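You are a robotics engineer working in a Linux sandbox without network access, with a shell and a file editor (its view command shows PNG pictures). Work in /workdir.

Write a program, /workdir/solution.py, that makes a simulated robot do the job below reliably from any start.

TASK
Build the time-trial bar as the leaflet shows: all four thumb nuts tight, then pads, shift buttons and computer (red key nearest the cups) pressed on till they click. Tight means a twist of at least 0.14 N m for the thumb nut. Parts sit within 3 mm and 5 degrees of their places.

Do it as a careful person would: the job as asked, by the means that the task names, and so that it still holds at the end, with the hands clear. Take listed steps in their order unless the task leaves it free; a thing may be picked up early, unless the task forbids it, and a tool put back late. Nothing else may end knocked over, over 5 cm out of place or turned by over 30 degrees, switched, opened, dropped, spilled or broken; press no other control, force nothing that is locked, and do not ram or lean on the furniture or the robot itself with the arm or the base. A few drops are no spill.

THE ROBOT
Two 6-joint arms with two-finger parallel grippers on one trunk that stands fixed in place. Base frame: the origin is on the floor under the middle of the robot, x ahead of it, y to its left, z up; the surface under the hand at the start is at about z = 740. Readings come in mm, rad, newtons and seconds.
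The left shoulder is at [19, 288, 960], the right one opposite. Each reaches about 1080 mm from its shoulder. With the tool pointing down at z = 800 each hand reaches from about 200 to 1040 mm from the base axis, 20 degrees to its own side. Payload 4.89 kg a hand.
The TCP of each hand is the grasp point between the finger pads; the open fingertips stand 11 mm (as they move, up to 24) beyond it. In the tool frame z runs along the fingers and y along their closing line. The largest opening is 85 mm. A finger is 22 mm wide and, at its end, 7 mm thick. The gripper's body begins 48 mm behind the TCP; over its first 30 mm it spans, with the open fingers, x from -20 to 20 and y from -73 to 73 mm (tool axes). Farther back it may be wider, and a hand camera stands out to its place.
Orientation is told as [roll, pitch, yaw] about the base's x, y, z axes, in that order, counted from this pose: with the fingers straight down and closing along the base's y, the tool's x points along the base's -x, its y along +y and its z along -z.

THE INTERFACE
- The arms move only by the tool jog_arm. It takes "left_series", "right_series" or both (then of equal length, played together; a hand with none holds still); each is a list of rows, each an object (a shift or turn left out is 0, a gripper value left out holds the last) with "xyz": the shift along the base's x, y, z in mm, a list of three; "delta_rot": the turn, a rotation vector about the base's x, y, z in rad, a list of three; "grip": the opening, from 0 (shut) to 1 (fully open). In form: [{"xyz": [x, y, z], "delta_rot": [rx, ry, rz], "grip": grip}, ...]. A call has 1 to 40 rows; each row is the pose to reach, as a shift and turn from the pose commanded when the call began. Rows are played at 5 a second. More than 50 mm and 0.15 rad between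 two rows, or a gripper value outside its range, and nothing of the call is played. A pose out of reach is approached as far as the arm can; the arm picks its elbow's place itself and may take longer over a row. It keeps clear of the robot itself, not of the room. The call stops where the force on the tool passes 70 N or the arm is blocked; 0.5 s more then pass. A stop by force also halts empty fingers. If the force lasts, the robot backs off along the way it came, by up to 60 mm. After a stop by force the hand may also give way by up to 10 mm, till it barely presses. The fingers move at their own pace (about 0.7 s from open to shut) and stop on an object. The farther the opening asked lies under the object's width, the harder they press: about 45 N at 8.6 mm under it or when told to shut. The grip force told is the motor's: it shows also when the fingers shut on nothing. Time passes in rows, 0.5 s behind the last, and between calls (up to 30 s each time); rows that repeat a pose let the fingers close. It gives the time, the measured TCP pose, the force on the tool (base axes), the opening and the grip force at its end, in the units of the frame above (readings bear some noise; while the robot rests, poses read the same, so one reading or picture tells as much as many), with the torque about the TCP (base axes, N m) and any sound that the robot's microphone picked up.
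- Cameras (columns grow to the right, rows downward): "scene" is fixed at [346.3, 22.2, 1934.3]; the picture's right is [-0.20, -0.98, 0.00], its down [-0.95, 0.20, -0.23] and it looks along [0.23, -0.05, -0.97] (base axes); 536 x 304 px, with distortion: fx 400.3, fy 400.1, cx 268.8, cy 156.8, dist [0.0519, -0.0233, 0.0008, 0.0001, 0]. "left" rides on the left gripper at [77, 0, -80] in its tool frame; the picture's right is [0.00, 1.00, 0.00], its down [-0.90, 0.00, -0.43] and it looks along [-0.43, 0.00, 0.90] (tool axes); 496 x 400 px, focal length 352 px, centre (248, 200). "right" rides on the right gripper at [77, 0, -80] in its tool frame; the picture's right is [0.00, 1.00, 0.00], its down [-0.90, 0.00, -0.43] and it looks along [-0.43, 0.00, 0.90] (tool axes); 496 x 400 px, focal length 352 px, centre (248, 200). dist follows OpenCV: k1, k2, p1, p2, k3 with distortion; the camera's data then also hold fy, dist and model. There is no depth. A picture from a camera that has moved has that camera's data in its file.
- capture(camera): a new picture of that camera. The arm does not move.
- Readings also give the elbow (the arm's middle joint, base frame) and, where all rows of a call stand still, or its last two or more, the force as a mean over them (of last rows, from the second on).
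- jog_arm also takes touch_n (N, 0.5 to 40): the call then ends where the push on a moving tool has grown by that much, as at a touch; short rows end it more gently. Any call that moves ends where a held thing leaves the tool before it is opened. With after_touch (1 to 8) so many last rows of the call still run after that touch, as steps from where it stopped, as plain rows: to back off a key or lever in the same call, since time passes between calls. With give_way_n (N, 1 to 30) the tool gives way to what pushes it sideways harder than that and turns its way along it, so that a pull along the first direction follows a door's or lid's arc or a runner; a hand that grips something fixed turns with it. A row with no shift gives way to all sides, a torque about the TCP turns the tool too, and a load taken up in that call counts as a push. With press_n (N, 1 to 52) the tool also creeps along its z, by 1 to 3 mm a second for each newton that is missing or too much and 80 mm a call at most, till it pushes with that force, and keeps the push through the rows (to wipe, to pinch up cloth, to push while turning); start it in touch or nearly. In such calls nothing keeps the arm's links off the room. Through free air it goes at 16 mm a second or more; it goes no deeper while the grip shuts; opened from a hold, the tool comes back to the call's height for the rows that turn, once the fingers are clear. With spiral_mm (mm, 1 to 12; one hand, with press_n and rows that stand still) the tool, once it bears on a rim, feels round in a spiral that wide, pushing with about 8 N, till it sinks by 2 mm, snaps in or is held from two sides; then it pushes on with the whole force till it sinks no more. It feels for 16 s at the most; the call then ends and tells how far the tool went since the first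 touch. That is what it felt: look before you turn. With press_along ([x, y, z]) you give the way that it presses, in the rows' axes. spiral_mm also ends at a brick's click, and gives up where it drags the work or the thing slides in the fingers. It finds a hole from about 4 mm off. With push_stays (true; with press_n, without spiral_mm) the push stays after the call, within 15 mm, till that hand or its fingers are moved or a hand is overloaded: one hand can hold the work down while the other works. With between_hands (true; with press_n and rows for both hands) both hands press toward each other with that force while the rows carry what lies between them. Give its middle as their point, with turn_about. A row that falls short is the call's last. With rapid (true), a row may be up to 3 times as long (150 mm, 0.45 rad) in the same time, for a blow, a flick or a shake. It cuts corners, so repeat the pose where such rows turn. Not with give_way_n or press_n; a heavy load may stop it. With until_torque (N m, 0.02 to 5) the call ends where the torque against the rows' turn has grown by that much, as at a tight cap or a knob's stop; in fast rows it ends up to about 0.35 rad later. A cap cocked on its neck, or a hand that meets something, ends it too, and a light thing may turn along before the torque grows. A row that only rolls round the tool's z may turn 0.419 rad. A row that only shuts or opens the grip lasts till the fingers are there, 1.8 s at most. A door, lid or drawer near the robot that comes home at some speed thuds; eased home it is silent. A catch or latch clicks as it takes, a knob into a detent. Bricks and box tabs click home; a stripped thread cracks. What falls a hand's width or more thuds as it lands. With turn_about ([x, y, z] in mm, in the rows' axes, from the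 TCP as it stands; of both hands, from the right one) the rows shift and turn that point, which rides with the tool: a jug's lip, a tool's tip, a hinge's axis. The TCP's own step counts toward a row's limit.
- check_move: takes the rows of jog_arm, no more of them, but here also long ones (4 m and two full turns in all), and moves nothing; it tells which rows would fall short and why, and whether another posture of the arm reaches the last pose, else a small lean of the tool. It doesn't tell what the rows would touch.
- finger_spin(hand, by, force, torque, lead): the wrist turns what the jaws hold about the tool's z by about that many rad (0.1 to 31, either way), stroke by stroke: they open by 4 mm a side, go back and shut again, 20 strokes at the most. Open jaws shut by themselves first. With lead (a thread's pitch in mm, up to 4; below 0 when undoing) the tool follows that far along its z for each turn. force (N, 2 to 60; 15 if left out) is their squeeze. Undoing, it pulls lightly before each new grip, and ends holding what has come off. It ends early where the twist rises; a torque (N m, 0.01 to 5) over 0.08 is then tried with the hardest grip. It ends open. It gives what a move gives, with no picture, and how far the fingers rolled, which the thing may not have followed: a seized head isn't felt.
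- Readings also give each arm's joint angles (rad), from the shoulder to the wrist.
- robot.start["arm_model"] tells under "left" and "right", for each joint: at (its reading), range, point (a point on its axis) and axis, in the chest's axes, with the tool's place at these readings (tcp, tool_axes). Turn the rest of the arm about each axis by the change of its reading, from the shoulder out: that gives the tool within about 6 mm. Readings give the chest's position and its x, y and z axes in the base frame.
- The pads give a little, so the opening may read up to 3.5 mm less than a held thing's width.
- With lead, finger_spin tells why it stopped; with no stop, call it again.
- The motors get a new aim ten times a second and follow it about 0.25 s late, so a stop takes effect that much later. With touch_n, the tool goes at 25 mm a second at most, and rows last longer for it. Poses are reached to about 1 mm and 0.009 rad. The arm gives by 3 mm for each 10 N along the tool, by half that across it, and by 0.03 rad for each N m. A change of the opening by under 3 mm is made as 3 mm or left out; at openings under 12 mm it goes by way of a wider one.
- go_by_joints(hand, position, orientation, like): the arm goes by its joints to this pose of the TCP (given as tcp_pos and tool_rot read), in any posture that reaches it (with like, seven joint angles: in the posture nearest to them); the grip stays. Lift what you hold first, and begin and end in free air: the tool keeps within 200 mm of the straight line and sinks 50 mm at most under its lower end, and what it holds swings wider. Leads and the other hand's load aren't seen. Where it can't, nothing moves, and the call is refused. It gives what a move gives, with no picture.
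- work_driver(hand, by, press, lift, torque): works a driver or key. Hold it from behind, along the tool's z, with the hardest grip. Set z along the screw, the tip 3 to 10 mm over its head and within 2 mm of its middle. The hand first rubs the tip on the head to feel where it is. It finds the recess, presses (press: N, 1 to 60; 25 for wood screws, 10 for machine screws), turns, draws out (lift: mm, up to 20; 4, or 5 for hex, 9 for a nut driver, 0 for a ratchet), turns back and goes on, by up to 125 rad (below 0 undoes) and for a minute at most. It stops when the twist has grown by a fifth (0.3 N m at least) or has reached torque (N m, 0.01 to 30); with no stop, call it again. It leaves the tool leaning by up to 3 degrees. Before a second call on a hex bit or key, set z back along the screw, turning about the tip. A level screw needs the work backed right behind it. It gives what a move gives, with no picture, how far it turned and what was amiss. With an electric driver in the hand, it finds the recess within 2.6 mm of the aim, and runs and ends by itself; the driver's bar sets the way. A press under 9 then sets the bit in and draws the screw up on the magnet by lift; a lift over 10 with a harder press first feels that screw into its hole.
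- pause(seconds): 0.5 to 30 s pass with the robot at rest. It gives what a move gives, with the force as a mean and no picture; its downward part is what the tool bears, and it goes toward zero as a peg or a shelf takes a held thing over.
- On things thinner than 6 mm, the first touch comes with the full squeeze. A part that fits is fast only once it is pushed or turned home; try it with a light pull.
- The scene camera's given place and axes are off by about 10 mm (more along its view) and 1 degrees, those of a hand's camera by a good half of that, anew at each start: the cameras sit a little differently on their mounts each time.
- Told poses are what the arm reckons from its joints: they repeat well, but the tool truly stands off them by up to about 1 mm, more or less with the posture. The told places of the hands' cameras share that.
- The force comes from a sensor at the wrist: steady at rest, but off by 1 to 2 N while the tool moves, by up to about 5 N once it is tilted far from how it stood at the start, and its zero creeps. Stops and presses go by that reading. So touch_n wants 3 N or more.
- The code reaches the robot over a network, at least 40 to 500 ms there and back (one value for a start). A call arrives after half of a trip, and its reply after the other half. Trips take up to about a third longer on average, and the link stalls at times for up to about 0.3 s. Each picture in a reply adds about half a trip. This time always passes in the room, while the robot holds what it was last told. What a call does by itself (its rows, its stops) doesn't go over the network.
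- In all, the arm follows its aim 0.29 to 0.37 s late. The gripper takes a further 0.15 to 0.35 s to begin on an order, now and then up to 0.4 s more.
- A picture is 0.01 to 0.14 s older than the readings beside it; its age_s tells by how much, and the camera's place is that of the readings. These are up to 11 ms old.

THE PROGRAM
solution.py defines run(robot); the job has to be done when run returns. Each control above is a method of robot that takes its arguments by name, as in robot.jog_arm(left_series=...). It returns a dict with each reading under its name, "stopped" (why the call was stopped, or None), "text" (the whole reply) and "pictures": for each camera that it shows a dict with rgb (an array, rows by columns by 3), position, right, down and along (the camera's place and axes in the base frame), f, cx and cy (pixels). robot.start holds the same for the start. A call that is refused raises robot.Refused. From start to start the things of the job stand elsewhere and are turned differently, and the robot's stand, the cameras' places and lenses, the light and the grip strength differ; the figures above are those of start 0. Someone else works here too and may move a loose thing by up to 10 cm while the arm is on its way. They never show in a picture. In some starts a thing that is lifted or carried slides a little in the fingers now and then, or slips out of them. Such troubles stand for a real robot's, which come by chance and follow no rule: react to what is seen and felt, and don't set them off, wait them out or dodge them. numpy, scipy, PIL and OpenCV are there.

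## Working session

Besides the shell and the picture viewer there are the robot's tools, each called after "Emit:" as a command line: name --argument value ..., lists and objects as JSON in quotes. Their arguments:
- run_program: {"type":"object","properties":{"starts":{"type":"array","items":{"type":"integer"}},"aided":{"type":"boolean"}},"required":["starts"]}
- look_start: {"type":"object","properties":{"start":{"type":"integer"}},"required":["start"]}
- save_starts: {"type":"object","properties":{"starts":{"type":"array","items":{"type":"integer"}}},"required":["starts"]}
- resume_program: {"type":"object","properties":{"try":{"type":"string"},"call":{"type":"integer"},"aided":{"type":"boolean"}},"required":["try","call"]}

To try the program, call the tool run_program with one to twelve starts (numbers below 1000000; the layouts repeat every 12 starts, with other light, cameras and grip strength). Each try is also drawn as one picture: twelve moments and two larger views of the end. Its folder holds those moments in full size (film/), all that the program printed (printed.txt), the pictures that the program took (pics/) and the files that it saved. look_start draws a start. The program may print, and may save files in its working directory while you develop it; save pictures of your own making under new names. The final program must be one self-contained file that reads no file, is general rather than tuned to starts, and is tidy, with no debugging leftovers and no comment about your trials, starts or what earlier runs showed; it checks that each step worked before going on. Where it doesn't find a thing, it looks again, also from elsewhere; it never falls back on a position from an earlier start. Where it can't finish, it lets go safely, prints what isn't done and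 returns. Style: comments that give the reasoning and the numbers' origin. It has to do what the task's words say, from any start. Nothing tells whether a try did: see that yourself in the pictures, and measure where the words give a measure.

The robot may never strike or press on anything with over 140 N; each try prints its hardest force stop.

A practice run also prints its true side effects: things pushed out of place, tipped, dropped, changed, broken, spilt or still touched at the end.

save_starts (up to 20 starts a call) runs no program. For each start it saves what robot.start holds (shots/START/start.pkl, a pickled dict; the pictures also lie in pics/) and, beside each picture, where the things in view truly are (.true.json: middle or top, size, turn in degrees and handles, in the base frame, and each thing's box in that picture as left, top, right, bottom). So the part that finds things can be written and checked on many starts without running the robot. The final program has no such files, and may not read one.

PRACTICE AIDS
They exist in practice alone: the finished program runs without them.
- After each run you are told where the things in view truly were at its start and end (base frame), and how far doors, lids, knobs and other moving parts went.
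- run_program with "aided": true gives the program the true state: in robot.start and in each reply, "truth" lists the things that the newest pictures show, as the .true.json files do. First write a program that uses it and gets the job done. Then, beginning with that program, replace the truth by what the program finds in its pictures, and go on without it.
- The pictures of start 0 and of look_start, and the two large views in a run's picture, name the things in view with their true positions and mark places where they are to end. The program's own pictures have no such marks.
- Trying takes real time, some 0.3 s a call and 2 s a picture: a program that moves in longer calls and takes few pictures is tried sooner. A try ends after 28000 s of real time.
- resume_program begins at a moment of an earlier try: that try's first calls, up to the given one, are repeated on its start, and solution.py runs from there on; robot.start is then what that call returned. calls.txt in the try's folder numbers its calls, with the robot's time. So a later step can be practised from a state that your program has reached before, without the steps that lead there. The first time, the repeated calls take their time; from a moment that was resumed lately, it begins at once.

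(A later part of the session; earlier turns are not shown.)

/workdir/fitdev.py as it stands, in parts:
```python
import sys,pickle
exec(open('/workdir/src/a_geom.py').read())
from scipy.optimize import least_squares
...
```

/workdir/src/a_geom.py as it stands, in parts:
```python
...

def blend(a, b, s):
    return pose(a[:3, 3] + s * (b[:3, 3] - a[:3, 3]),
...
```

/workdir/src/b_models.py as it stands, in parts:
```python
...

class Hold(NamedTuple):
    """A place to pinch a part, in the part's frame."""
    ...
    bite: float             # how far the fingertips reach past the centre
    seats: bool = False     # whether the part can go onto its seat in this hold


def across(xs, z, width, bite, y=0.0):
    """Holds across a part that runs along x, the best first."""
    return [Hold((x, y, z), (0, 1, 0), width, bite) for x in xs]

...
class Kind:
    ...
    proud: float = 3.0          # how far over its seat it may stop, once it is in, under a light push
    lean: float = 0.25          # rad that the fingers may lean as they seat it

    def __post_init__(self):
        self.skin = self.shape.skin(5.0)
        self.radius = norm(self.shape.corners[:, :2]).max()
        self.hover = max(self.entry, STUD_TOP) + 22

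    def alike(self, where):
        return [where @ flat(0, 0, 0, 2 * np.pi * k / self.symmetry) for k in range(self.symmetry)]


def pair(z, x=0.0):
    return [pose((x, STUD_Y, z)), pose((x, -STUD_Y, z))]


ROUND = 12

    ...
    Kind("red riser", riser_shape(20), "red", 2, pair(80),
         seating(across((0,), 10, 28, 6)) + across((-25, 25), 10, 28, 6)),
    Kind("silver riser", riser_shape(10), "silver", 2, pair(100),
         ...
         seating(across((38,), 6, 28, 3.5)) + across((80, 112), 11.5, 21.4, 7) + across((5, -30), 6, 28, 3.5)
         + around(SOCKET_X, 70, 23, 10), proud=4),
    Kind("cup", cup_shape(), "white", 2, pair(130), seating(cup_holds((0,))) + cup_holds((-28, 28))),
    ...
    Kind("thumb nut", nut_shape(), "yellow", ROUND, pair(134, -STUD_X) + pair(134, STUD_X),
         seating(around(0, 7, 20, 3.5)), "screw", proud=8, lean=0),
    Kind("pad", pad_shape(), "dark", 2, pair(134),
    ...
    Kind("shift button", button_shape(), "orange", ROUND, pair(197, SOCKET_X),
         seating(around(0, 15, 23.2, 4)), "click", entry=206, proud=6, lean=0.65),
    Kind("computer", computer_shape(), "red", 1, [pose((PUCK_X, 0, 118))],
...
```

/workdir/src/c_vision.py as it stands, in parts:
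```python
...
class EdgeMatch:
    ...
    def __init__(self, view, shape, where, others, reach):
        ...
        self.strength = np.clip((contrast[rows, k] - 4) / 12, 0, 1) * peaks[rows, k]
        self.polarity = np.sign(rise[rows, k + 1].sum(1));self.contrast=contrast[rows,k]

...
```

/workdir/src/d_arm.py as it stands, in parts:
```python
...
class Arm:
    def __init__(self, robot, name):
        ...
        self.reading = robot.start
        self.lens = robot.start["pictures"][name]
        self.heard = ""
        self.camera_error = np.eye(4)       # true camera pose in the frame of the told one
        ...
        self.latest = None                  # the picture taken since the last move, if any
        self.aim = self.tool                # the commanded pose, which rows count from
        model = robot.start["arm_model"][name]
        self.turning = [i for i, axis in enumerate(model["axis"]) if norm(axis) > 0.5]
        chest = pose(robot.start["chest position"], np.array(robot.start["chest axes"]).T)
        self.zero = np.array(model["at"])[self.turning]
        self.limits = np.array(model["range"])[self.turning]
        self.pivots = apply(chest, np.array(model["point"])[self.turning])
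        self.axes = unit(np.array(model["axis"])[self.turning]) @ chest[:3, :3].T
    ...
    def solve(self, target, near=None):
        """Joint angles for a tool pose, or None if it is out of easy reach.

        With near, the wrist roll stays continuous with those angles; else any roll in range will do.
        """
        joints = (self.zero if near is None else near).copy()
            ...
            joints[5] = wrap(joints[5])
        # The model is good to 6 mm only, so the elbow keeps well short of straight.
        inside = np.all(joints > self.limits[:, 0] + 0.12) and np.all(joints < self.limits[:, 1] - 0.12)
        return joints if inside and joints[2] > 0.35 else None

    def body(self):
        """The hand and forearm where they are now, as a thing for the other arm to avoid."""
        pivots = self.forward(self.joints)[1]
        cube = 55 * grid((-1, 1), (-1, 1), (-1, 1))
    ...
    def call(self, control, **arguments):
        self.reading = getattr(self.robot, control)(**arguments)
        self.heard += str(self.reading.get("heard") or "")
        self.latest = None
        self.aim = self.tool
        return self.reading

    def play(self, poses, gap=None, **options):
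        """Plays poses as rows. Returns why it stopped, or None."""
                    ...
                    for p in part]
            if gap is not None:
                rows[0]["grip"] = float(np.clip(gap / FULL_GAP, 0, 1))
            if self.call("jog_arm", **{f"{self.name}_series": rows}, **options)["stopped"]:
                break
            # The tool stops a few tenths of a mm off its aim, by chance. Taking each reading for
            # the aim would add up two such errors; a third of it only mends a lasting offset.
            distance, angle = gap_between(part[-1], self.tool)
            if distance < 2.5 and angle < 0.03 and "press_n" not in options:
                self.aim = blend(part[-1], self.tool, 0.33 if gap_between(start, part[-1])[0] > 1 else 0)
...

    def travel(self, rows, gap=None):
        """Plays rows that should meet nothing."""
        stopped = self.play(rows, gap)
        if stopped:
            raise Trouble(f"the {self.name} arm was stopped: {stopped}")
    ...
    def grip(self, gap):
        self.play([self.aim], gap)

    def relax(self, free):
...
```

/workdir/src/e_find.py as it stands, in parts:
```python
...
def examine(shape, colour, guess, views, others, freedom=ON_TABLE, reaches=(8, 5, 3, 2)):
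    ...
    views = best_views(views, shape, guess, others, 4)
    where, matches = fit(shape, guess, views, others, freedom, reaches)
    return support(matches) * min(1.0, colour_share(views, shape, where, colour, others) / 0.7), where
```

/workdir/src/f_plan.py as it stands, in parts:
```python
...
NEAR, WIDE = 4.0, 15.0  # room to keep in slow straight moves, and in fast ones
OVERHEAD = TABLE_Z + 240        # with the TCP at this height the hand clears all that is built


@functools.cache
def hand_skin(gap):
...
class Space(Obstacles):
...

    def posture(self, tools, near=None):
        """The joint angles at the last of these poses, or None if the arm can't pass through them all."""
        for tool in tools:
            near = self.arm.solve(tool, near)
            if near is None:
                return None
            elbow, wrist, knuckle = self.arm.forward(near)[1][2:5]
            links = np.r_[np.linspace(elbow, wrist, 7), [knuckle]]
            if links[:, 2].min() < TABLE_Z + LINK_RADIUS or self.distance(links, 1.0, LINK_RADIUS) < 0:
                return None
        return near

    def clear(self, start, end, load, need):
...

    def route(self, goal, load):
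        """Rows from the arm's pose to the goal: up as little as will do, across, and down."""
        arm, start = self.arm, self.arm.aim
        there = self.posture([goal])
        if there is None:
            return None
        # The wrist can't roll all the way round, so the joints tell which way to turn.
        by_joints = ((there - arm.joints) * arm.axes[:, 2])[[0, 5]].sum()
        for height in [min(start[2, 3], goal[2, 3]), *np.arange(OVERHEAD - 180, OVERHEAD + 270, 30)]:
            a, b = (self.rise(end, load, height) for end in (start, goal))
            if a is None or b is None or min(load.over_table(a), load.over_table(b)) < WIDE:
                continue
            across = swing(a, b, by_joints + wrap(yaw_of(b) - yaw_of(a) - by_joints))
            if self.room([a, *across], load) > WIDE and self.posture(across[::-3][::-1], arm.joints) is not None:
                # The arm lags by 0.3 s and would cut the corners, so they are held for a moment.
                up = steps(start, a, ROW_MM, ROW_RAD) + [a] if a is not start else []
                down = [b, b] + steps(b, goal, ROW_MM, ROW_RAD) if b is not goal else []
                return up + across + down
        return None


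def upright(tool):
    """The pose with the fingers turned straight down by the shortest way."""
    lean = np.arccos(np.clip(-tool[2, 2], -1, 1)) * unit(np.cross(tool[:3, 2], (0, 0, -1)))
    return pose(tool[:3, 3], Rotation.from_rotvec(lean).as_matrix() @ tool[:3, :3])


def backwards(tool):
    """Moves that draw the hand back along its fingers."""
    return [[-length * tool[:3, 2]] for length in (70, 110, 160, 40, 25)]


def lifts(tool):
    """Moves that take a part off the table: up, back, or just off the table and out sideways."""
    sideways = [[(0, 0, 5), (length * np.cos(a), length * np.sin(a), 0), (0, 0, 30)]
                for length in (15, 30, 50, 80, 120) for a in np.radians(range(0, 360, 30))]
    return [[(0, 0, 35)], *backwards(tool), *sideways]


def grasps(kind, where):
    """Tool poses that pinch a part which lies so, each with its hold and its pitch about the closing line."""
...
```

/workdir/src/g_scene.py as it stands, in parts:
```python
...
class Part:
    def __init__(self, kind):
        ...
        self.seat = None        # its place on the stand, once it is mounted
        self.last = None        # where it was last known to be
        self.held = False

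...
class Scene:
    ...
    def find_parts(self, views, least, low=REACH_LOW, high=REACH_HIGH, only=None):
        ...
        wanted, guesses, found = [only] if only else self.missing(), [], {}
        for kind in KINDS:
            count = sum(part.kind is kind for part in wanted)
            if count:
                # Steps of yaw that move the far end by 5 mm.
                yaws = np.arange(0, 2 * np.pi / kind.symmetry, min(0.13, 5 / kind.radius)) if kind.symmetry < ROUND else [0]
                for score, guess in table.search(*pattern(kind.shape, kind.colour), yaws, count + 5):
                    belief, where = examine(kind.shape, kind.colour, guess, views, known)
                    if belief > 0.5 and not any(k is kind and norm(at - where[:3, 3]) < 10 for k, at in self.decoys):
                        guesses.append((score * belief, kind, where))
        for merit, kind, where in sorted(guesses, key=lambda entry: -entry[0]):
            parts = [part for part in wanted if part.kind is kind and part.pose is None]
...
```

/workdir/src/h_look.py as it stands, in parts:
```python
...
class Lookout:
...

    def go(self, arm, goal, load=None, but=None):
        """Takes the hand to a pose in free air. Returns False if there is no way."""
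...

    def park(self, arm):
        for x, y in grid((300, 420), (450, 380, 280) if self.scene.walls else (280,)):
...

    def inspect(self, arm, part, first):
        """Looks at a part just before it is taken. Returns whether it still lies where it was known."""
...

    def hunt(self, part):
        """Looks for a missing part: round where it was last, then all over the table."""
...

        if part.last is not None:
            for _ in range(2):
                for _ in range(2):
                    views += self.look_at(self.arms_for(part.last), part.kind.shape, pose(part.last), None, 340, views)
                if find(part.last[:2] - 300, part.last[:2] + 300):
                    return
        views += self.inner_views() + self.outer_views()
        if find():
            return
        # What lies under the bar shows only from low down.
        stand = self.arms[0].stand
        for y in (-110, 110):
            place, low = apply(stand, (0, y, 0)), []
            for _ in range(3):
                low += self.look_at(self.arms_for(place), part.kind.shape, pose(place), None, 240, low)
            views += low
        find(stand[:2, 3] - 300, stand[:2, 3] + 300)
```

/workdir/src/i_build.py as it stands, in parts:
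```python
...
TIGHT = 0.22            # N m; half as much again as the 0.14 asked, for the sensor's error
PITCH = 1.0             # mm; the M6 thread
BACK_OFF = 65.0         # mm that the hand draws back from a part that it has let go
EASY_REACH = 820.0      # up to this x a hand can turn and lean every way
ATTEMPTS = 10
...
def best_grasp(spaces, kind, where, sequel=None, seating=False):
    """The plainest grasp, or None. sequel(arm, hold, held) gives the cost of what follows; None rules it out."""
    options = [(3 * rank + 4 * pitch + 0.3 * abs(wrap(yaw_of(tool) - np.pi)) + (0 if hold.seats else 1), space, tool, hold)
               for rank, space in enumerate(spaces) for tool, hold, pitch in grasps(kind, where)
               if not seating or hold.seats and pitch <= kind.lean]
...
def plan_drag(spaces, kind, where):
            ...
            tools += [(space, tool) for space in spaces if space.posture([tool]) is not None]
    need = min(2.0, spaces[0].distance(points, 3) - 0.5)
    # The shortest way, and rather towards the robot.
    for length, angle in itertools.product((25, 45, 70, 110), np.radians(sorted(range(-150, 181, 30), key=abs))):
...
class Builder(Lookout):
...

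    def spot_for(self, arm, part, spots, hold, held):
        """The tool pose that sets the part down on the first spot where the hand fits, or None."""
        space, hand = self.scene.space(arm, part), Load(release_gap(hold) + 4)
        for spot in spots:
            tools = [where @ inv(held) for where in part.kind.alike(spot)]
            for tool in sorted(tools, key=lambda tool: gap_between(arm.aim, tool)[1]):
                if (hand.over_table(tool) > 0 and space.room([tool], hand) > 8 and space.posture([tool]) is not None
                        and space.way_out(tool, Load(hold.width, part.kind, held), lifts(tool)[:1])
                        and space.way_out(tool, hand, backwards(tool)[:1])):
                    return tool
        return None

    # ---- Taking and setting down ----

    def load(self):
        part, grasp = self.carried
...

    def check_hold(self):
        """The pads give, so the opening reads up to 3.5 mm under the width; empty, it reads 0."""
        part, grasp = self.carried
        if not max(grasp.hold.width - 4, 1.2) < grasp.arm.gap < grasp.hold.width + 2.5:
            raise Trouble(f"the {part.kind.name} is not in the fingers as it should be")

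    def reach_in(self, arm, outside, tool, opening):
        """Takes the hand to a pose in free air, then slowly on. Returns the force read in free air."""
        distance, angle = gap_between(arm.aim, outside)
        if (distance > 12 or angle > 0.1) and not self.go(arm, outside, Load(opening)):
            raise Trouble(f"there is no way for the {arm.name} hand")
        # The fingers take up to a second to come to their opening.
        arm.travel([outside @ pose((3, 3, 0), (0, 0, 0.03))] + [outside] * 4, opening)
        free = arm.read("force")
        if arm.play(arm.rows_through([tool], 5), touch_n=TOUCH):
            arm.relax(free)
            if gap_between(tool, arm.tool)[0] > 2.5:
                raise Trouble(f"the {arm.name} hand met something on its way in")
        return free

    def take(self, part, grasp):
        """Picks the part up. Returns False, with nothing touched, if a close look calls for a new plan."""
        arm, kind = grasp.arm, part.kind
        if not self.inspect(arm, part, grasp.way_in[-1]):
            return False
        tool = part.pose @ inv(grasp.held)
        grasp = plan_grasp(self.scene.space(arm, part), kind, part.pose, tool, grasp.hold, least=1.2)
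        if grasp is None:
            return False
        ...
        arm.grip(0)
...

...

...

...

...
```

```bash
cd /workdir && python - <<'EOF'
import re
def sub(f, old, new, count=1):
    s=open(f).read()
    assert s.count(old)>=1, (f, old)
    assert count!=1 or s.count(old)==1, (f, old, s.count(old))
    open(f,'w').write(s.replace(old,new))
sub('src/c_vision.py', ";self.contrast=contrast[rows,k]", "")
f='src/d_arm.py'
sub(f, """        self.limits = np.array(model["range"])[self.turning]
""", """        # The model is good to 6 mm only, so the joints keep short of their ends, and the elbow
        # and the wrist well short of straight, where the arm would have to turn fast.
        self.limits = np.array(model["range"])[self.turning] + (0.12, -0.12)
        self.limits[2, 0], self.limits[4] = 0.35, (0.35, np.pi - 0.35)
""")
sub(f, """        self.aim = self.tool                # the commanded pose, which rows count from
""", """        self.aim = self.tool                # the commanded pose, which rows count from
        self.balks = []                     # tool poses that it failed to get to or to grip at
""")
sub(f, '''"""Joint angles for a tool pose, or None if it is out of easy reach.

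        With near, the wrist roll stays continuous with those angles; else any roll in range will do.
''', '''"""Joint angles for a tool pose, or None if it is out of reach.

        With near, the wrist roll stays continuous with those angles; else it is the least roll.
''')
sub(f, """        # The model is good to 6 mm only, so the elbow keeps well short of straight.
        inside = np.all(joints > self.limits[:, 0] + 0.12) and np.all(joints < self.limits[:, 1] - 0.12)
        return joints if inside and joints[2] > 0.35 else None
""", """        return joints

    def balks_near(self, tool):
        return sum(np.all(np.less(gap_between(tool, balk), (10, 0.15))) for balk in self.balks)
""")
sub(f, """        self.reading = getattr(self.robot, control)(**arguments)
""", """        try:
            self.reading = getattr(self.robot, control)(**arguments)
        except self.robot.Refused as refusal:
            raise Trouble(f"{control} was refused: {refusal}") from refusal
""")
sub(f, '''    def travel(self, rows, gap=None):
        """Plays rows that should meet nothing."""
        stopped = self.play(rows, gap)
''', '''    def travel(self, rows):
        """Plays rows that should meet nothing."""
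        stopped = self.play(rows)
''')
sub(f, '''    def play(self, poses, gap=None, **options):''', '''    def jog(self, rows, **options):
        return self.call("jog_arm", **{f"{self.name}_series": rows}, **options)["stopped"]

    def play(self, poses, **options):''')
sub(f, '''            if gap is not None:
                rows[0]["grip"] = float(np.clip(gap / FULL_GAP, 0, 1))
            if self.call("jog_arm", **{f"{self.name}_series": rows}, **options)["stopped"]:
''', '''            if self.jog(rows, **options):
''')
sub(f, '''        self.play([self.aim], gap)
''', '''        aim = self.aim
        self.jog([{"grip": float(np.clip(gap / FULL_GAP, 0, 1))}])
        if gap_between(aim, self.tool)[0] < 2.5:
            self.aim = aim
''')
sub(f, '''        self.lens = robot.start["pictures"][name]
''', '''        self.lens = robot.start["pictures"][name]
''')

f='src/f_plan.py'
sub(f, """OVERHEAD = TABLE_Z + 240        # with the TCP at this height the hand clears all that is built
""", """OVERHEAD = TABLE_Z + 240        # with the TCP at this height the hand clears all that is built
TALLEST = 88.0          # of the loose parts
LEVERS = np.array([700, 700, 500, 260, 260, 100])   # about how many mm the hand moves for a rad of each joint
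""")
sub(f, '''    def posture(self, tools, near=None):
        """The joint angles at the last of these poses, or None if the arm can't pass through them all."""
        for tool in tools:
            near = self.arm.solve(tool, near)
            if near is None:
                return None
            elbow, wrist, knuckle = self.arm.forward(near)[1][2:5]
            links = np.r_[np.linspace(elbow, wrist, 7), [knuckle]]
            if links[:, 2].min() < TABLE_Z + LINK_RADIUS or self.distance(links, 1.0, LINK_RADIUS) < 0:
                return None
        return near
''', '''    def slack(self, joints):
        """How far the links keep clear, in mm, or the joints within their limits, in 0.01 rad."""
        elbow, wrist, knuckle = self.arm.forward(joints)[1][2:5]
        links = np.r_[np.linspace(elbow, wrist, 7), [knuckle]]
        return min(links[:, 2].min() - TABLE_Z - LINK_RADIUS, self.distance(links, WIDE, LINK_RADIUS),
                   100 * ((self.arm.limits - joints[:, None]) * (-1, 1)).min())

    def ease(self, tool, load):
        return min(self.room([tool], load), load.over_table(tool))

    def posture(self, tools, near=None):
        """The joint angles at the last of these poses, or None if the arm can't pass through them all."""
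        for tool in tools:
            near = self.arm.solve(tool, near)
            if near is None or self.slack(near) < 0:
                return None
        return near
''')
s=open(f).read()
i=s.index('    def route(self, goal, load):'); j=s.index('def upright(tool):')
s=s[:i]+'''    def route(self, goal, load):
        """Rows from the arm's pose to the goal, or None. If it can, it goes up, across and down."""
        arm, start = self.arm, self.arm.aim
        there, (distance, angle) = self.posture([goal]), gap_between(start, goal)
        if there is None or self.ease(goal, load) < NEAR / 2:
            return None
        if distance < 12 and angle < 0.1:
            return [goal]
        # The wrist can't roll all the way round, so the joints tell which way to turn.
        by_joints = ((there - arm.joints) * arm.axes[:, 2])[[0, 5]].sum()
        # A loose part may have been moved unseen, so long ways rather go over the top of them all.
        floors = (TALLEST + WIDE, WIDE) if norm((goal - start)[:2, 3]) > 50 else (WIDE,)
        heights = [min(start[2, 3], goal[2, 3]), *np.arange(OVERHEAD - 180, OVERHEAD + 270, 30)]
        for floor, height in itertools.product(floors, heights):
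            if min(load.over_table(at_height(end, max(height, end[2, 3]))) for end in (start, goal)) < floor:
                continue
            a, b = (self.rise(end, load, height) for end in (start, goal))
            if a is None or b is None:
                continue
            across = swing(a, b, by_joints + wrap(yaw_of(b) - yaw_of(a) - by_joints))
            if (min(map(load.over_table, [a, *across])) > WIDE and self.room([a, *across], load) > WIDE
                    and self.posture(across[::-3][::-1], arm.joints) is not None):
                # The arm lags by 0.3 s and would cut the corners, so they are held for a moment.
                up = steps(start, a, ROW_MM, ROW_RAD) + [a] if a is not start else []
                down = [b, b] + steps(b, goal, ROW_MM, ROW_RAD) if b is not goal else []
                return up + across + down
        here = arm.solve(start, arm.joints)
        corners = self.detour(arm.joints if here is None else here, there, load)
        note("  detour", corners and len(corners))
        return corners and arm.rows_through([arm.forward(joints)[0] for a, b in zip(corners, corners[1:])
                                             for joints in [a, *between(a, b), b]], 20)

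    def detour(self, start, goal, load):
        """The postures at the corners of a free way, from two random trees that grow together; or None."""
        def margin(joints):
            tool = self.arm.forward(joints)[0]
            # The links' radius holds a margin already. The fingers lean by 65 degrees at most.
            return min(self.ease(tool, load), self.slack(joints) + WIDE / 2, 100 * (-tool[2, 2] - 0.27))

        def free(joints):
            # From an end that is tight, the way only has to widen slowly.
            return margin(joints) >= min(WIDE, *(least + 0.04 * norm(LEVERS * (joints - end)) for end, least in ends))

        def grow(tree, aim):
            branch = tree[norm(LEVERS * (np.array([each[-1] for each in tree]) - aim)).argmin()]
            reached = list(itertools.takewhile(free, between(branch[-1], aim)))
            if reached:
                tree.append(branch + reached[-1:])
            return bool(reached)

        ends = [(end, margin(end) - 0.5) for end in (start, goal)]
        trees, random = ([[start]], [[goal]]), np.random.default_rng(0)
        for turn in range(1500):
            own, other = trees[turn % 2], trees[1 - turn % 2]
            aim = own[random.integers(len(own))][-1] + random.normal(size=6) * random.choice((10, 40, 120)) / LEVERS
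            if grow(own, aim) and grow(other, own[-1][-1]) and np.allclose(own[-1][-1], other[-1][-1]):
                way, corners = trees[0][-1] + trees[1][-1][-2::-1], [start]
                while len(way) > 1:
                    way = next((way[k:] for k in range(len(way) - 1, 1, -1) if all(map(free, between(way[0], way[k])))), way[1:])
                    corners.append(way[0])
                return corners
        return None


def between(a, b):
    """Postures from just after a to b, about 10 mm apart at the hand."""
    return np.linspace(a, b, int(norm(LEVERS * (b - a)) / 10) + 2)[1:]


'''+s[j:]
open(f,'w').write(s)

f='src/h_look.py'
s=open(f).read()
i=s.index('    def go(self'); j=s.index('    def park(self')
s=s[:i]+'''    def go(self, arm, goal, load=None, room=2 * NEAR):
        """Takes the hand, open or as the load has it, to a pose with this much room. Returns False if it can't."""
        if self.busy not in (None, arm):
            self.park(self.busy)
        space, load = self.scene.space(arm), load or Load(FULL_GAP)
        if space.ease(goal, load) < room:
            return False
        # The fingers move at an end of the way that has room for it.
        when = "never" if load.holds or abs(load.gap - arm.gap) < 1.5 else "first" if space.ease(arm.aim, load) > WIDE else "last"
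        rows = space.route(goal, Load(arm.gap) if when == "last" else load)
        if rows is None:
            return False
        self.busy = arm
        if when == "first":
            arm.grip(load.gap)
        arm.travel(rows)
        if when == "last":
            arm.grip(load.gap)
        return True

'''+s[j:]
open(f,'w').write(s)
EOF
cat t32.py | head -30; sed -n 1,200p runs/020_start30/log.txt | grep -E "^\[(2[2-7][0-9])" | cut -c1-200 | head -40
```

```text
from t27 import *
class R: pass
def world(n):
    R.start=pickle.load(open(f'/workdir/shots/{n}/start.pkl','rb'));b=Builder(R);s=pickle.load(open(f'v/scene{n}.pkl','rb'))
    s['parts']=[(T,None,None) for T in s['poses']];restore(b,s);return b
if __name__=='__main__':
  for n in (0,1,2,4,7,8,9,10,11):
    b=world(n);print('==',n,fmt(b.arms[0].stand),[(T[:2,3]-b.arms[0].stand[:2,3]).round() for _,T in b.scene.leaflets],len(b.scene.clutter))
    for k in KINDS:
        for seat in k.seats:
            hold=k.holds[0];out=[]
            for arm in b.arms:
                r=[b.seat_turn(arm,k,seat,hold,inv(t)@flat(0,0,740)) for t,h,p in grasps(k,flat(0,0,740)) if h is hold and p==0]
                out.append([None if x is None else round(deg(x[0])) for x in r])
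            if any(min([999 if x is None else x for x in o])>1 for o in out): print('  ',k.name,seat[:3,3],out)
[222 603s]   held 0.79 [ 0.18  0.09 -0.94] [ 0.06 -1.21 -0.05]
[222 603s]   line up [ 0.14 -0.12  0.26] [0.1  0.05 0.28] stand [ 0.3  -0.09 -0.06] [ 0.02  0.14 -0.1 ]
[223 608s]   lowered 3.18 [-0.8 -0.5 -0.1] 
[224 611s]   let go [ 0.37 -0.02  3.18] [ 0.09 -0.06  0.22]
[226 613s]   seated 0.92 [-0.36  0.22  2.47] [-0.15  2.16  0.26]
[226 613s] STEP extension [  0. -55. 118.]
[231 627s]   found extension 0.65 [667.71 190.31 739.79] [-0.08 -0.02 -0.48]
[233 634s]   inspect extension 0.86 [ 0.09 -0.07  0.37] [-0.    0.08  0.06]
[233 634s]   take extension left hold[38.0, 0.0, 6.0] tilt 0.11 room 7.62 1
[236 644s]   gripped 28.10 47.4 [ 0.1 -0.2  0.7] [-0.25 -0.16 -0.7 ] [ 0.03 -0.08  0.15]
[239 651s]   held 0.79 [ 0.06 -0.09  0.08] [-0.12 -0.07  0.15]
[239 651s]   line up [ 0.09 -0.2  19.32] [0.03 0.17 0.21] stand [ 0.21 -0.05 -0.21] [-0.    0.06  0.07]
[244 659s]   held 0.82 [ 0.16  0.   -0.01] [-0.08 -0.2  -0.02]
[244 659s]   line up [-0.09 -0.12 -0.19] [ 0.01 -0.02  0.03] stand [ 0.38  0.08 -0.08] [-0.02  0.16  0.08]
[244 659s]   TROUBLE the extension has slid too far in the fingers [ 739.3  -139.83  913.43] [179.85  -0.43 179.9 ] 28.10 [ 0.2  0.2 -0.5]
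[249 680s]   set down [ 580.36 -262.04  739.83] [ 0.03 -0.12 90.26]
[253 693s]   inspect extension 0.95 [-0.66  2.05  0.65] [ 0.01  0.1  -0.16]
[253 693s]   take extension right hold[38.0, 0.0, 6.0] tilt 0.10 room 7.62 1
[256 702s]   gripped 28.10 46.5 [-0.3 -0.5  0.9] [ 0.19 -0.07 -0.1 ] [ 0.12 -0.22 -0.02]
[259 710s]   held 0.81 [-0.48  0.07 -0.02] [-0.03 -0.06  0.05]
[259 710s]   line up [-1.21  0.76 19.34] [ 0.12 -0.03  0.1 ] stand [ 0.34 -0.29 -0.06] [0.02 0.13 0.08]
[262 714s]   held 0.85 [-0.54  0.06 -0.02] [-0.05 -0.05 -0.03]
[262 714s]   line up [ 0.04 -0.07 -0.22] [ 0.17  0.29 -0.12] stand [ 0.67 -0.21  0.09] [-0.04  0.15  0.08]
[263 719s]   lowered 0.90 [-1.1 -0.6  0.4] 
[264 721s]   let go [0.09 0.04 0.9 ] [ 0.16  0.17 -0.16]
[266 724s]   seated 0.92 [-0.92 -0.11  2.61] [ 0.22  2.36 -0.16]
[266 724s] STEP cup [  0.  55. 130.]
[268 729s]   inspect cup 0.97 [-0.02 -0.83  0.67] [ 0.12 -0.04  0.01]
[268 729s]   take cup right hold[0.0, -39.0, 15.0] tilt 14.52 room 6.23 1
[271 739s]   gripped 2.90 41.8 [ 0.1 -0.2  0.3] [ 0.25 -0.2   0.03] [-0.1   0.14  0.1 ]
[272 741s]   TROUBLE the right arm was stopped: stopped in row 5 (right hand): the held thing left the tool; the commanded pose is  [ 730.17 -395.04  810.39] [165.5   -0.11 -98.18] 0.00 [-0.5 -1.1 -1.
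[273 742s]   DROPPED cup [  31.91 -310.53   70.81] [165.54  -0.17 -98.12]
[273 742s] set aside cup [776.52 436.59 739.97] [ -0.13   0.01 131.03] 8 True
[274 748s]   TROUBLE there is no way to look at the cup None
[274 748s] set aside cup [776.52 436.59 739.97] [ -0.13   0.01 131.03] 8 True
[274 748s]   TROUBLE there is no way to look at the cup None
[274 748s] set aside cup [776.52 436.59 739.97] [ -0.13   0.01 131.03] 8 True
[274 748s]   TROUBLE there is no way to look at the cup None
[274 748s] set aside cup [776.52 436.59 739.97] [ -0.13   0.01 131.03] 8 True
[274 748s]   TROUBLE there is no way to look at the cup None
```

```bash
cd /workdir && cat > ed.py <<'EOF'
def sub(f, old, new):
    f='/workdir/src/'+f
    s=open(f).read()
    assert s.count(old)==1, (f, old, s.count(old))
    open(f,'w').write(s.replace(old,new))
def between(f, a, b, new):
    f='/workdir/src/'+f
    s=open(f).read()
    assert s.count(a)==1, (f,a,s.count(a))
    i=s.index(a); j=s.index(b,i+1) if b else len(s)
    open(f,'w').write(s[:i]+new+s[j:])
EOF
python - <<'EOF'
from ed import *
f='b_models.py'
sub(f, '''    lean: float = 0.25          # rad that the fingers may lean as they seat it
''', '''    lean: float = 0.25          # rad that the fingers may lean as they seat it
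    sides: tuple = ()           # the other sides that it may come to lie on when it is dropped
''')
sub(f, '''        self.hover = max(self.entry, STUD_TOP) + 22
''', '''        self.hover = max(self.entry, STUD_TOP) + 22
        # It lies on the face of its hull that a plumb line from its middle meets.
        planes, middle = Solid(self.shape.corners).planes, np.r_[self.shape.inside.mean(0), 1]
        self.tumbles = [self.lying(planes[np.argmax(planes[:, :3] @ side / -(planes @ middle)), :3]) for side in self.sides]

    def lying(self, down):
        """Its pose on the plane z = 0 with this direction of its own pointing down."""
        axis = np.cross(down, (0, 0, -1)) if norm(down[:2]) > 1e-3 else (0, 1, 0)
        turned = pose(turn=np.arccos(np.clip(-down[2], -1, 1)) * unit(axis))
        return shifted(turned, (0, 0, -apply(turned, self.shape.corners)[:, 2].min()))
''')
sub(f, '''         seating(across((0,), 10, 28, 6)) + across((-25, 25), 10, 28, 6)),''',
'''         seating(across((0,), 10, 28, 6)) + across((-25, 25), 10, 28, 6) + [Hold((0, 0, 10), (0, 0, 1), 20, 0)],
         sides=[(0, 1, 0)]),''')
sub(f, '''         + around(SOCKET_X, 70, 23, 10), proud=4),''', '''         + around(SOCKET_X, 70, 23, 10), proud=4, sides=[(0, 1, 0), (0, -1, 0)]),''')
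sub(f, '''"screw", proud=8, lean=0),''', '''"screw", proud=8, lean=0, sides=[(1, 0, 0)]),''')
sub(f, '''"click", entry=206, proud=6, lean=0.65),''', '''"click", entry=206, proud=6, lean=0.65, sides=[(1, 0, 0), (0, 0, 1)]),''')

f='e_find.py'
sub(f, '''    where, matches = fit(shape, guess, views, others, freedom, reaches)
''', '''    where, matches = fit(shape, guess, views, others, freedom, reaches, about=pose(turn=guess[:3, :3].T))
''')

f='g_scene.py'
sub(f, '''        self.last = None        # where it was last known to be
''', '''        self.last = None        # where it was last known to be, till it has been looked for there
        self.fell = False       # whether it has been dropped, so that it may lie on any side
''')
between(f, '''        for kind in KINDS:
            count = sum(''', '''        for merit, kind, where in sorted(guesses''', '''        for kind in KINDS:
            parts = [part for part in wanted if part.kind is kind]
            for rest in [np.eye(4)] * bool(parts) + kind.tumbles * any(part.fell for part in parts):
                # Steps of yaw that move the far end by 5 mm.
                yaws = np.arange(0, 2 * np.pi / (kind.symmetry if abs(rest[2, 2]) > 0.9 else 1), min(0.13, 5 / kind.radius))
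                for score, guess in table.search(*pattern(kind.shape, kind.colour, rest), yaws, len(parts) + 5):
                    belief, where = examine(kind.shape, kind.colour, guess @ rest, views, known)
                    if belief > 0.5 and not any(k is kind and norm(at - where[:3, 3]) < 10 for k, at in self.decoys):
                        guesses.append((score * belief, kind, where))
''')

f='h_look.py'
between(f, '    def inspect(self', '    def hunt(self', '''    def inspect(self, arm, part, first=None):
        """Looks at a part just before it is taken. Returns whether it still lies where it was known."""
        scene, kind, before, middle = self.scene, part.kind, part.pose, part.middle
        arms, views = self.arms[::arm.side], []
        for _ in range(2):
            views += self.look_at(arms, kind.shape, before, part, 220, views, None if views else first)
            if not views:
                raise Trouble(f"there is no way to look at the {kind.name}")
            belief, where = examine(kind.shape, kind.colour, before, views, scene.shapes(arm, part))
            note("  inspect", kind.name, belief, inv(before) @ where)
            keep(views[-1], [(kind.shape, where)], "inspect")
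            if belief < 0.85:
                # Someone may have moved it by up to 100 mm, and half its outline may still match.
                part.lose(middle)
                scene.find_parts(views, 0.2, middle[:2] - 130 - kind.radius, middle[:2] + 130 + kind.radius, part)
                if part.pose is not None:
                    rival = examine(kind.shape, kind.colour, part.pose, views, scene.shapes(arm, part))
                    if rival[0] > max(belief + 0.08, 0.6):
                        belief, where = rival
                        note("  MOVED", kind.name, belief, inv(before) @ where)
            if belief > (0.7 if len(views) == 1 else 0.5):
                part.pose = where
                return norm(part.middle - middle) < 8 and min(gap_between(before, each)[1] for each in kind.alike(where)) < 0.3
            part.pose = before
        part.lose(middle)
        return False

''')
between(f, '''        if part.last is not None:
            for _ in range(2):
                for _''', None, '''        if part.last is not None:
            for _ in range(2):
                for _ in range(2):
                    views += self.look_at(self.arms_for(part.last), part.kind.shape, pose(part.last), None, 340, views)
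                if find(part.last[:2] - 300, part.last[:2] + 300):
                    return
            part.last = None
        views += self.inner_views() + self.outer_views()
        if find():
            return
        # What lies under the bar shows only from low down.
        stand = self.arms[0].stand
        for y in (-110, 110):
            place, low = apply(stand, (0, y, 0)), []
            for _ in range(3):
                low += self.look_at(self.arms_for(place), part.kind.shape, pose(place), None, 240, low)
            views += low
        if not find(stand[:2, 3] - 300, stand[:2, 3] + 300):
            # What was taken for something else gets another chance in the next search.
            scene.decoys = []
''')
EOF
grep -n "yaws = " src/g_scene.py
```

```text
120:                yaws = np.arange(0, 2 * np.pi / (kind.symmetry if abs(rest[2, 2]) > 0.9 else 1), min(0.13, 5 / kind.radius))
```

```bash
cd /workdir && python - <<'EOF'
from ed import *
sub('g_scene.py', '''                # Steps of yaw that move the far end by 5 mm.
                yaws = np.arange(0, 2 * np.pi / (kind.symmetry if abs(rest[2, 2]) > 0.9 else 1), min(0.13, 5 / kind.radius))
''', '''                # Steps of yaw that move the far end by 5 mm.
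                symmetry = kind.symmetry if abs(rest[2, 2]) > 0.9 else 1
                yaws = np.arange(0, 2 * np.pi / symmetry, min(0.13, 5 / kind.radius)) if symmetry < ROUND else [0]
''')
sub('h_look.py', "min(gap_between(before, each)[1] for each in kind.alike(where)) < 0.3", "abs(tilt_of(where) - tilt_of(before)) < 0.1")
f='i_build.py'
sub(f, '''PITCH = 1.0             # mm; the M6 thread
''', '''PITCH = 1.0             # mm; the M6 thread
RUN_DOWN = 25.0         # rad; a nut has 5.5 mm or 35 rad to go, so one that stops sooner than this is jammed
''')
sub(f, '''    options = [(3 * rank + 4 * pitch + 0.3 * abs(wrap(yaw_of(tool) - np.pi)) + (0 if hold.seats else 1), space, tool, hold)
''', '''    options = [(3 * (rank + space.arm.balks_near(tool)) + 4 * pitch + 0.3 * abs(wrap(yaw_of(tool) - np.pi)) + (not hold.seats),
                space, tool, hold)
''')
sub(f, '''    need = min(2.0, spaces[0].distance(points, 3) - 0.5)
''', '''    tools.sort(key=lambda option: option[0].arm.balks_near(option[1]))
    need = min(2.0, spaces[0].distance(points, 3) - 0.5)
''')
between(f, '    def spot_for(self', '    # ---- Taking', '''    def spot_for(self, arm, part, spots, hold, held):
        """The tool pose that sets the part down on the first spot where the hand fits, or None."""
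        space, hand = self.scene.space(arm, part), Load(release_gap(hold) + 4)
        for spot in spots:
            tools = [where @ inv(held) for where in part.kind.alike(spot)]
            for tool in sorted(tools, key=lambda tool: gap_between(arm.aim, tool)[1]):
                # Fingers that have turned a fallen part over may touch down first; it then drops that little.
                if (hand.over_table(tool) > (-7 if part.fell else 0) and tool[2, 2] < -0.45
                        and space.room([tool], hand) > 8 and space.posture([tool]) is not None
                        and space.way_out(tool, Load(hold.width, part.kind, held), [[(0, 0, 50)]])
                        and space.way_out(tool, hand, backwards(tool)[:1])):
                    return tool
        return None

''')
between(f, '    def reach_in(self', '    def carry(self', '''    def reach_in(self, arm, outside, tool, opening):
        """Takes the hand to a pose in free air, then slowly on. Returns the force read in free air."""
        if not self.go(arm, outside, Load(opening), NEAR / 2):
            raise Trouble(f"there is no way for the {arm.name} hand")
        # The arm doesn't act on the last mm of a move, so it settles from a little way off.
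        arm.travel([outside @ pose((3, 3, 0), (0, 0, 0.03))] + [outside] * 3)
        free = arm.read("force")
        if arm.play(arm.rows_through([tool], 5), touch_n=TOUCH):
            arm.relax(free)
            if gap_between(tool, arm.tool)[0] > 2.5:
                arm.travel(arm.rows_through([outside], 8))
                # One of the parts round about may have been moved.
                for part in self.scene.loose():
                    if norm(part.middle - tool[:3, 3]) < 170 + part.kind.radius:
                        self.inspect(arm, part)
                raise Trouble(f"the {arm.name} hand met something on its way in")
        return free

    def take(self, part, grasp):
        """Picks the part up. Returns False, with nothing touched, if a close look calls for a new plan."""
        arm, kind = grasp.arm, part.kind
        arm.balks.append(part.pose @ inv(grasp.held))       # till the fingers have shut on the part
        if not self.inspect(arm, part, grasp.way_in[-1]):
            return False
        tool = part.pose @ inv(grasp.held)
        grasp = plan_grasp(self.scene.space(arm, part), kind, part.pose, tool, grasp.hold, least=1.2)
        if grasp is None:
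            return False
        note("  take", kind.name, arm.name, grasp.hold, "tilt", np.degrees(np.pi - tilt_of(tool)), "room", grasp.room, len(grasp.way_out))
        free = self.reach_in(arm, grasp.way_in[-1], tool, grasp.opening)
        arm.grip(0)
        note("  gripped", arm.gap, arm.read("grip_force"), arm.read("force") - free, inv(tool) @ arm.tool)
        if not grasp.hold.fits(arm.gap):
            arm.grip(grasp.opening)
            arm.travel(arm.rows_through(grasp.way_in, 8))
            raise Trouble(f"the fingers didn't shut on the {kind.name}")
        arm.balks.pop()
        # The fingers centre the part; along them it stays where it lay.
        offset = (inv(tool) @ arm.tool)[:3, 3] * [1, 0, 1]
        self.taken = grasp.held = shifted(grasp.held, -offset)
        self.carried, part.pose, part.held = (part, grasp), None, True
        way = [shifted(waypoint, arm.aim[:3, 3] - tool[:3, 3]) for waypoint in grasp.way_out]
        arm.travel(arm.rows_through(way, 8))
        self.check_hold()
        return True

''')
between(f, '    def check_hold(self', '    def reach_in(self', '''    def check_hold(self):
        part, grasp = self.carried
        if not grasp.hold.fits(grasp.arm.gap):
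            raise Trouble(f"the {part.kind.name} is not in the fingers as it should be")

''')
sub('b_models.py', '''    seats: bool = False     # whether the part can go onto its seat in this hold
''', '''    seats: bool = False     # whether the part can go onto its seat in this hold

    def fits(self, gap):
        """The pads give, so the opening reads up to 3.5 mm under the width."""
        return max(self.width - 4, SHUT) < gap < self.width + 2.5
''')
sub('b_models.py', '''class Hold(NamedTuple):''', '''SHUT = 1.2      # empty fingers read under this opening, and the thinnest wall that they take over it


class Hold(NamedTuple):''')
sub(f, "if not self.go(grasp.arm, goal, self.load()):", "if not self.go(grasp.arm, goal, self.load(), NEAR / 2):")
between(f, '    def set_down(self', '    def drag(self', '''    def set_down(self, spots):
        part, grasp = self.carried
        arm = grasp.arm
        tool = self.spot_for(arm, part, spots, grasp.hold, grasp.held)
        if tool is None:
            raise Trouble(f"there is no free spot for the {part.kind.name}")
        self.carry(shifted(tool, (0, 0, 50)))
        free = arm.read("force")
        arm.play([shifted(tool, (0, 0, z)) for z in (*range(45, 9, -5), *np.arange(8, -15, -1.5))], touch_n=4)
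        self.check_hold()
        part, where = self.let_go(free)
        note("  set down", where)
        if part.fell:
            part.lose(where[:3, 3])
        else:
            part.pose = flat(*where[:2, 3], TABLE_Z, yaw_of(where))
        self.draw_back(arm)
        self.lift_clear(arm)

    def set_aside(self, part):
        """Moves a part to where it is easy to take. Returns False if no hand can get at it."""
        spots = self.spots(part, part.middle)
        # What the hand can't stand upright in one go, it turns by a good half, to fall over the right way.
        half = part.kind.lying(Rotation.from_rotvec(0.55 * tilt_of(part.pose) * unit(np.cross(
            part.pose[2, :3], (0, 0, 1)) + (0, 1e-3, 0))).apply(-part.pose[2, :3]))
        for places in [spots] + [[spot @ half for spot in spots]] * int(tilt_of(part.pose) > 0.1):
            grasp = best_grasp(self.spaces(part), part.kind, part.pose,
                               lambda arm, hold, held: None if self.spot_for(arm, part, places, hold, held) is None else 0)
            note("set aside", part.kind.name, part.pose, len(spots), grasp is not None)
            if grasp:
                if self.take(part, grasp):
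                    self.set_down(places)
                return True
        return False

''')
sub(f, '''        if self.inspect(arm, part, outside):
            outside, over''', '''        arm.balks.append(over)      # if the part is still there next time, this way was no good
        if self.inspect(arm, part, outside):
            outside, over''')
between(f, '    def line_up(self', '    def height(self', '''    def line_up(self, seat, turned):
        """Brings the part 3 mm over its entry, by pictures that show it together with the stand."""
        part, grasp = self.carried
        arm, kind, stand = grasp.arm, part.kind, grasp.arm.stand
        over, planned = at_height(turned, kind.entry + 3), grasp.held
        for look in range(4):
            view = self.measure_hold()
            others = [(kind.shape, view.tool @ grasp.held)] + self.scene.built(arm)[1:]
            stand = fit(STAND, arm.stand, [view], others, freedom=(1, 1, 0.5, 0.002, 0.002, 0.003), reaches=(4, 2, 1.5))[0]
            off = inv(stand @ over) @ view.tool @ grasp.held
            note("  line up", off, "stand", inv(arm.stand @ over) @ stand @ over)
            keep(view, [(kind.shape, view.tool @ grasp.held), (STAND, stand)], "lineup")
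            if not close(planned, grasp.held, 3, 0.06) and self.seat_turn(arm, kind, seat, grasp.hold, grasp.held) is None:
                raise Trouble(f"the {kind.name} has slid too far in the fingers")
            if look and norm(off[:2, 3]) < 0.4 and close(np.eye(4), off, 1.5, 0.02):
                break
            arm.exactly(stand @ over @ inv(grasp.held))
        return stand

''')
sub('a_geom.py', '''def blend(a, b, s):''', '''def close(a, b, mm, rad):
    distance, angle = gap_between(a, b)
    return distance < mm and angle < rad


def blend(a, b, s):''')
sub('d_arm.py', "sum(np.all(np.less(gap_between(tool, balk), (10, 0.15))) for balk in self.balks)", "sum(close(tool, balk, 10, 0.15) for balk in self.balks)")
sub('d_arm.py', '''            distance, angle = gap_between(part[-1], self.tool)
            if distance < 2.5 and angle < 0.03 and "press_n" not in options:''', '''            if close(part[-1], self.tool, 2.5, 0.03) and "press_n" not in options:''')
sub('d_arm.py', "if gap_between(aim, self.tool)[0] < 2.5:", "if close(aim, self.tool, 2.5, 0.03):")
sub('f_plan.py', '''        there, (distance, angle) = self.posture([goal]), gap_between(start, goal)
''', '''        there = self.posture([goal])
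''')
sub('f_plan.py', "if distance < 12 and angle < 0.1:", "if close(start, goal, 12, 0.1):")
between(f, '    def screw_tight(self', '    def mount(self', '''    def spin(self, arm, way, torque):
        """Spins the nut between the fingers down (way 1) or up (-1). Returns why that ended, and how far it went."""
        rolled = 0.0
        for _ in range(5):
            reading = arm.call("finger_spin", hand=arm.name, by=31 * way, lead=PITCH * way, torque=torque)
            rolled += abs(reading["fingers rolled"])
            note("  spin", rolled, arm.tool[2, 3] - TABLE_Z, reading["stopped"], arm.heard)
            if reading["stopped"]:
                break
        return reading["stopped"] or "", rolled

    def screw_tight(self, arm):
        """Returns whether the nut came tight at the end of its thread. If not, it is in the fingers again."""
        why, rolled = self.spin(arm, 1, TIGHT)
        if "twist" in why and rolled > RUN_DOWN:
            return True
        self.spin(arm, -1, 3 * TIGHT)
        arm.grip(0)
        self.check_hold()
        return False

    def press_till_click(self, arm):
        """Push fits take up to 45 N; no more is used than this one needs."""
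        def clicked():
            return "click" in arm.heard or "snap" in arm.heard

        for force in range(12, 53, 8):
            if not clicked():
                arm.play([arm.aim] * 6, press_n=force, press_along=[0, 0, -1])
                note("  press", force, self.height(arm.stand), arm.read("force"), arm.heard)
        return clicked()

    def fasten(self, free):
        part, grasp = self.carried
        if part.kind.fastening == "screw":
            grasp.arm.relax(free)
            return self.screw_tight(grasp.arm)
        return part.kind.fastening == "stack" or self.press_till_click(grasp.arm)

    def sits(self, arm, kind, where):
        """Whether a part shows on its seat, from where the hand is or else from two other sides."""
        views = [arm.look()]
        for more in (2, 1, 0):
            belief, fitted = examine(kind.shape, kind.colour, where, views[-1:], self.scene.built(arm)[:-1], (2, 2, 2, 0.02, 0.02, 0.03))
            note("  seated", belief, inv(where) @ fitted)
            keep(views[-1], [(kind.shape, fitted)], "seated")
            if belief > 0.25:
                return True
            if more:
                views += self.look_at([arm], kind.shape, where, None, 200, views)
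        return False

    def put_on(self, seat, turned):
        part, grasp = self.carried
        arm, kind = grasp.arm, part.kind
        self.carry(arm.stand @ at_height(turned, kind.hover) @ inv(grasp.held))
        for _ in range(3):
            stand = self.line_up(seat, turned)
            free, arm.heard = arm.read("force"), ""
            if self.lower(stand, turned) and self.fasten(free):
                break
            arm.relax(free)
            arm.travel(arm.rows_through([shifted(arm.aim, (0, 0, kind.entry + 8 - self.height(stand)))], 5))
        else:
            raise Trouble(f"the {kind.name} doesn't go home on its seat")
        note("  let go", inv(stand @ turned) @ arm.tool @ grasp.held)
        self.let_go(free)
        self.draw_back(arm)
        part.seat = seat
        if not self.sits(arm, kind, stand @ seat):
            part.seat, part.fell = None, True
            part.lose(arm.tool[:3, 3])
            raise Trouble(f"the {kind.name} doesn't show on its seat")

    def lift_clear(self, arm):
        """Takes the hand straight out and up, as a part that it has let fall may lie anywhere close by."""
        space, load = self.scene.space(arm), self.load() if self.carried else Load(arm.gap)
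        way = space.way_out(arm.aim, load, [[(0, 0, 0)]] + (lifts if self.carried else backwards)(arm.aim))
        top = way and space.rise(way[-1], load, OVERHEAD)
        if way and not close(arm.aim, top, 1, 0.01):
            arm.travel(arm.rows_through([*way, way[-1], top], 15))

    def recover(self):
        """Gets the hand free and empty after something went wrong."""
        arm = self.busy
        if self.carried:
            part, grasp = self.carried
            arm.grip(0)
            part.fell |= not grasp.hold.fits(arm.gap)
            grasp.hold = grasp.hold._replace(width=arm.gap)
            if arm.gap < SHUT:
                note("  DROPPED", part.kind.name, inv(arm.stand) @ arm.tool)
                part.lose(arm.tool[:3, 3])
                self.carried = None
        if arm:
            self.lift_clear(arm)
        if self.carried:
            self.set_down(self.spots(self.carried[0], arm.tool[:3, 3]))

''')
EOF
sed -n '/def mount(self/,$p' src/i_build.py | head -5; grep -h "press" runs/020_start26/log.txt | tail -12 | cut -c1-150
```

```text
    def mount(self, kind, seat):
        """One try at filling a seat, or at what has to be done first. Returns whether it is filled."""
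        scene = self.scene
        if not scene.loose(kind):
            self.hunt(scene.missing(kind)[0])
[442 1660s]   press 28 134.06 [-3.9 -6.9 29. ] snap
[463 1702s]   press 12 198.80 [-1.7  1.1 12.3] 
[464 1705s]   press 20 198.80 [-3.3  1.  18.2] 
[465 1707s]   press 28 198.60 [-4.5  2.2 27.9] 
[466 1709s]   press 36 197.90 [-9.5  3.1 35.5] snap
[493 1763s]   press 12 199.12 [-0.4 -1.3 11.1] 
[494 1765s]   press 20 199.02 [-1.4 -2.1 19.9] 
[495 1768s]   press 28 197.92 [-4.7 -2.4 27.9] snap
[518 1815s]   press 12 119.43 [-0.4 -2.3 11.6] 
[519 1817s]   press 20 119.33 [-2.5 -3.3 19.5] 
[520 1819s]   press 28 119.23 [-3.7 -2.1 26.8] 
[521 1822s]   press 36 118.23 [-6.  -5.7 36.5] snap
```

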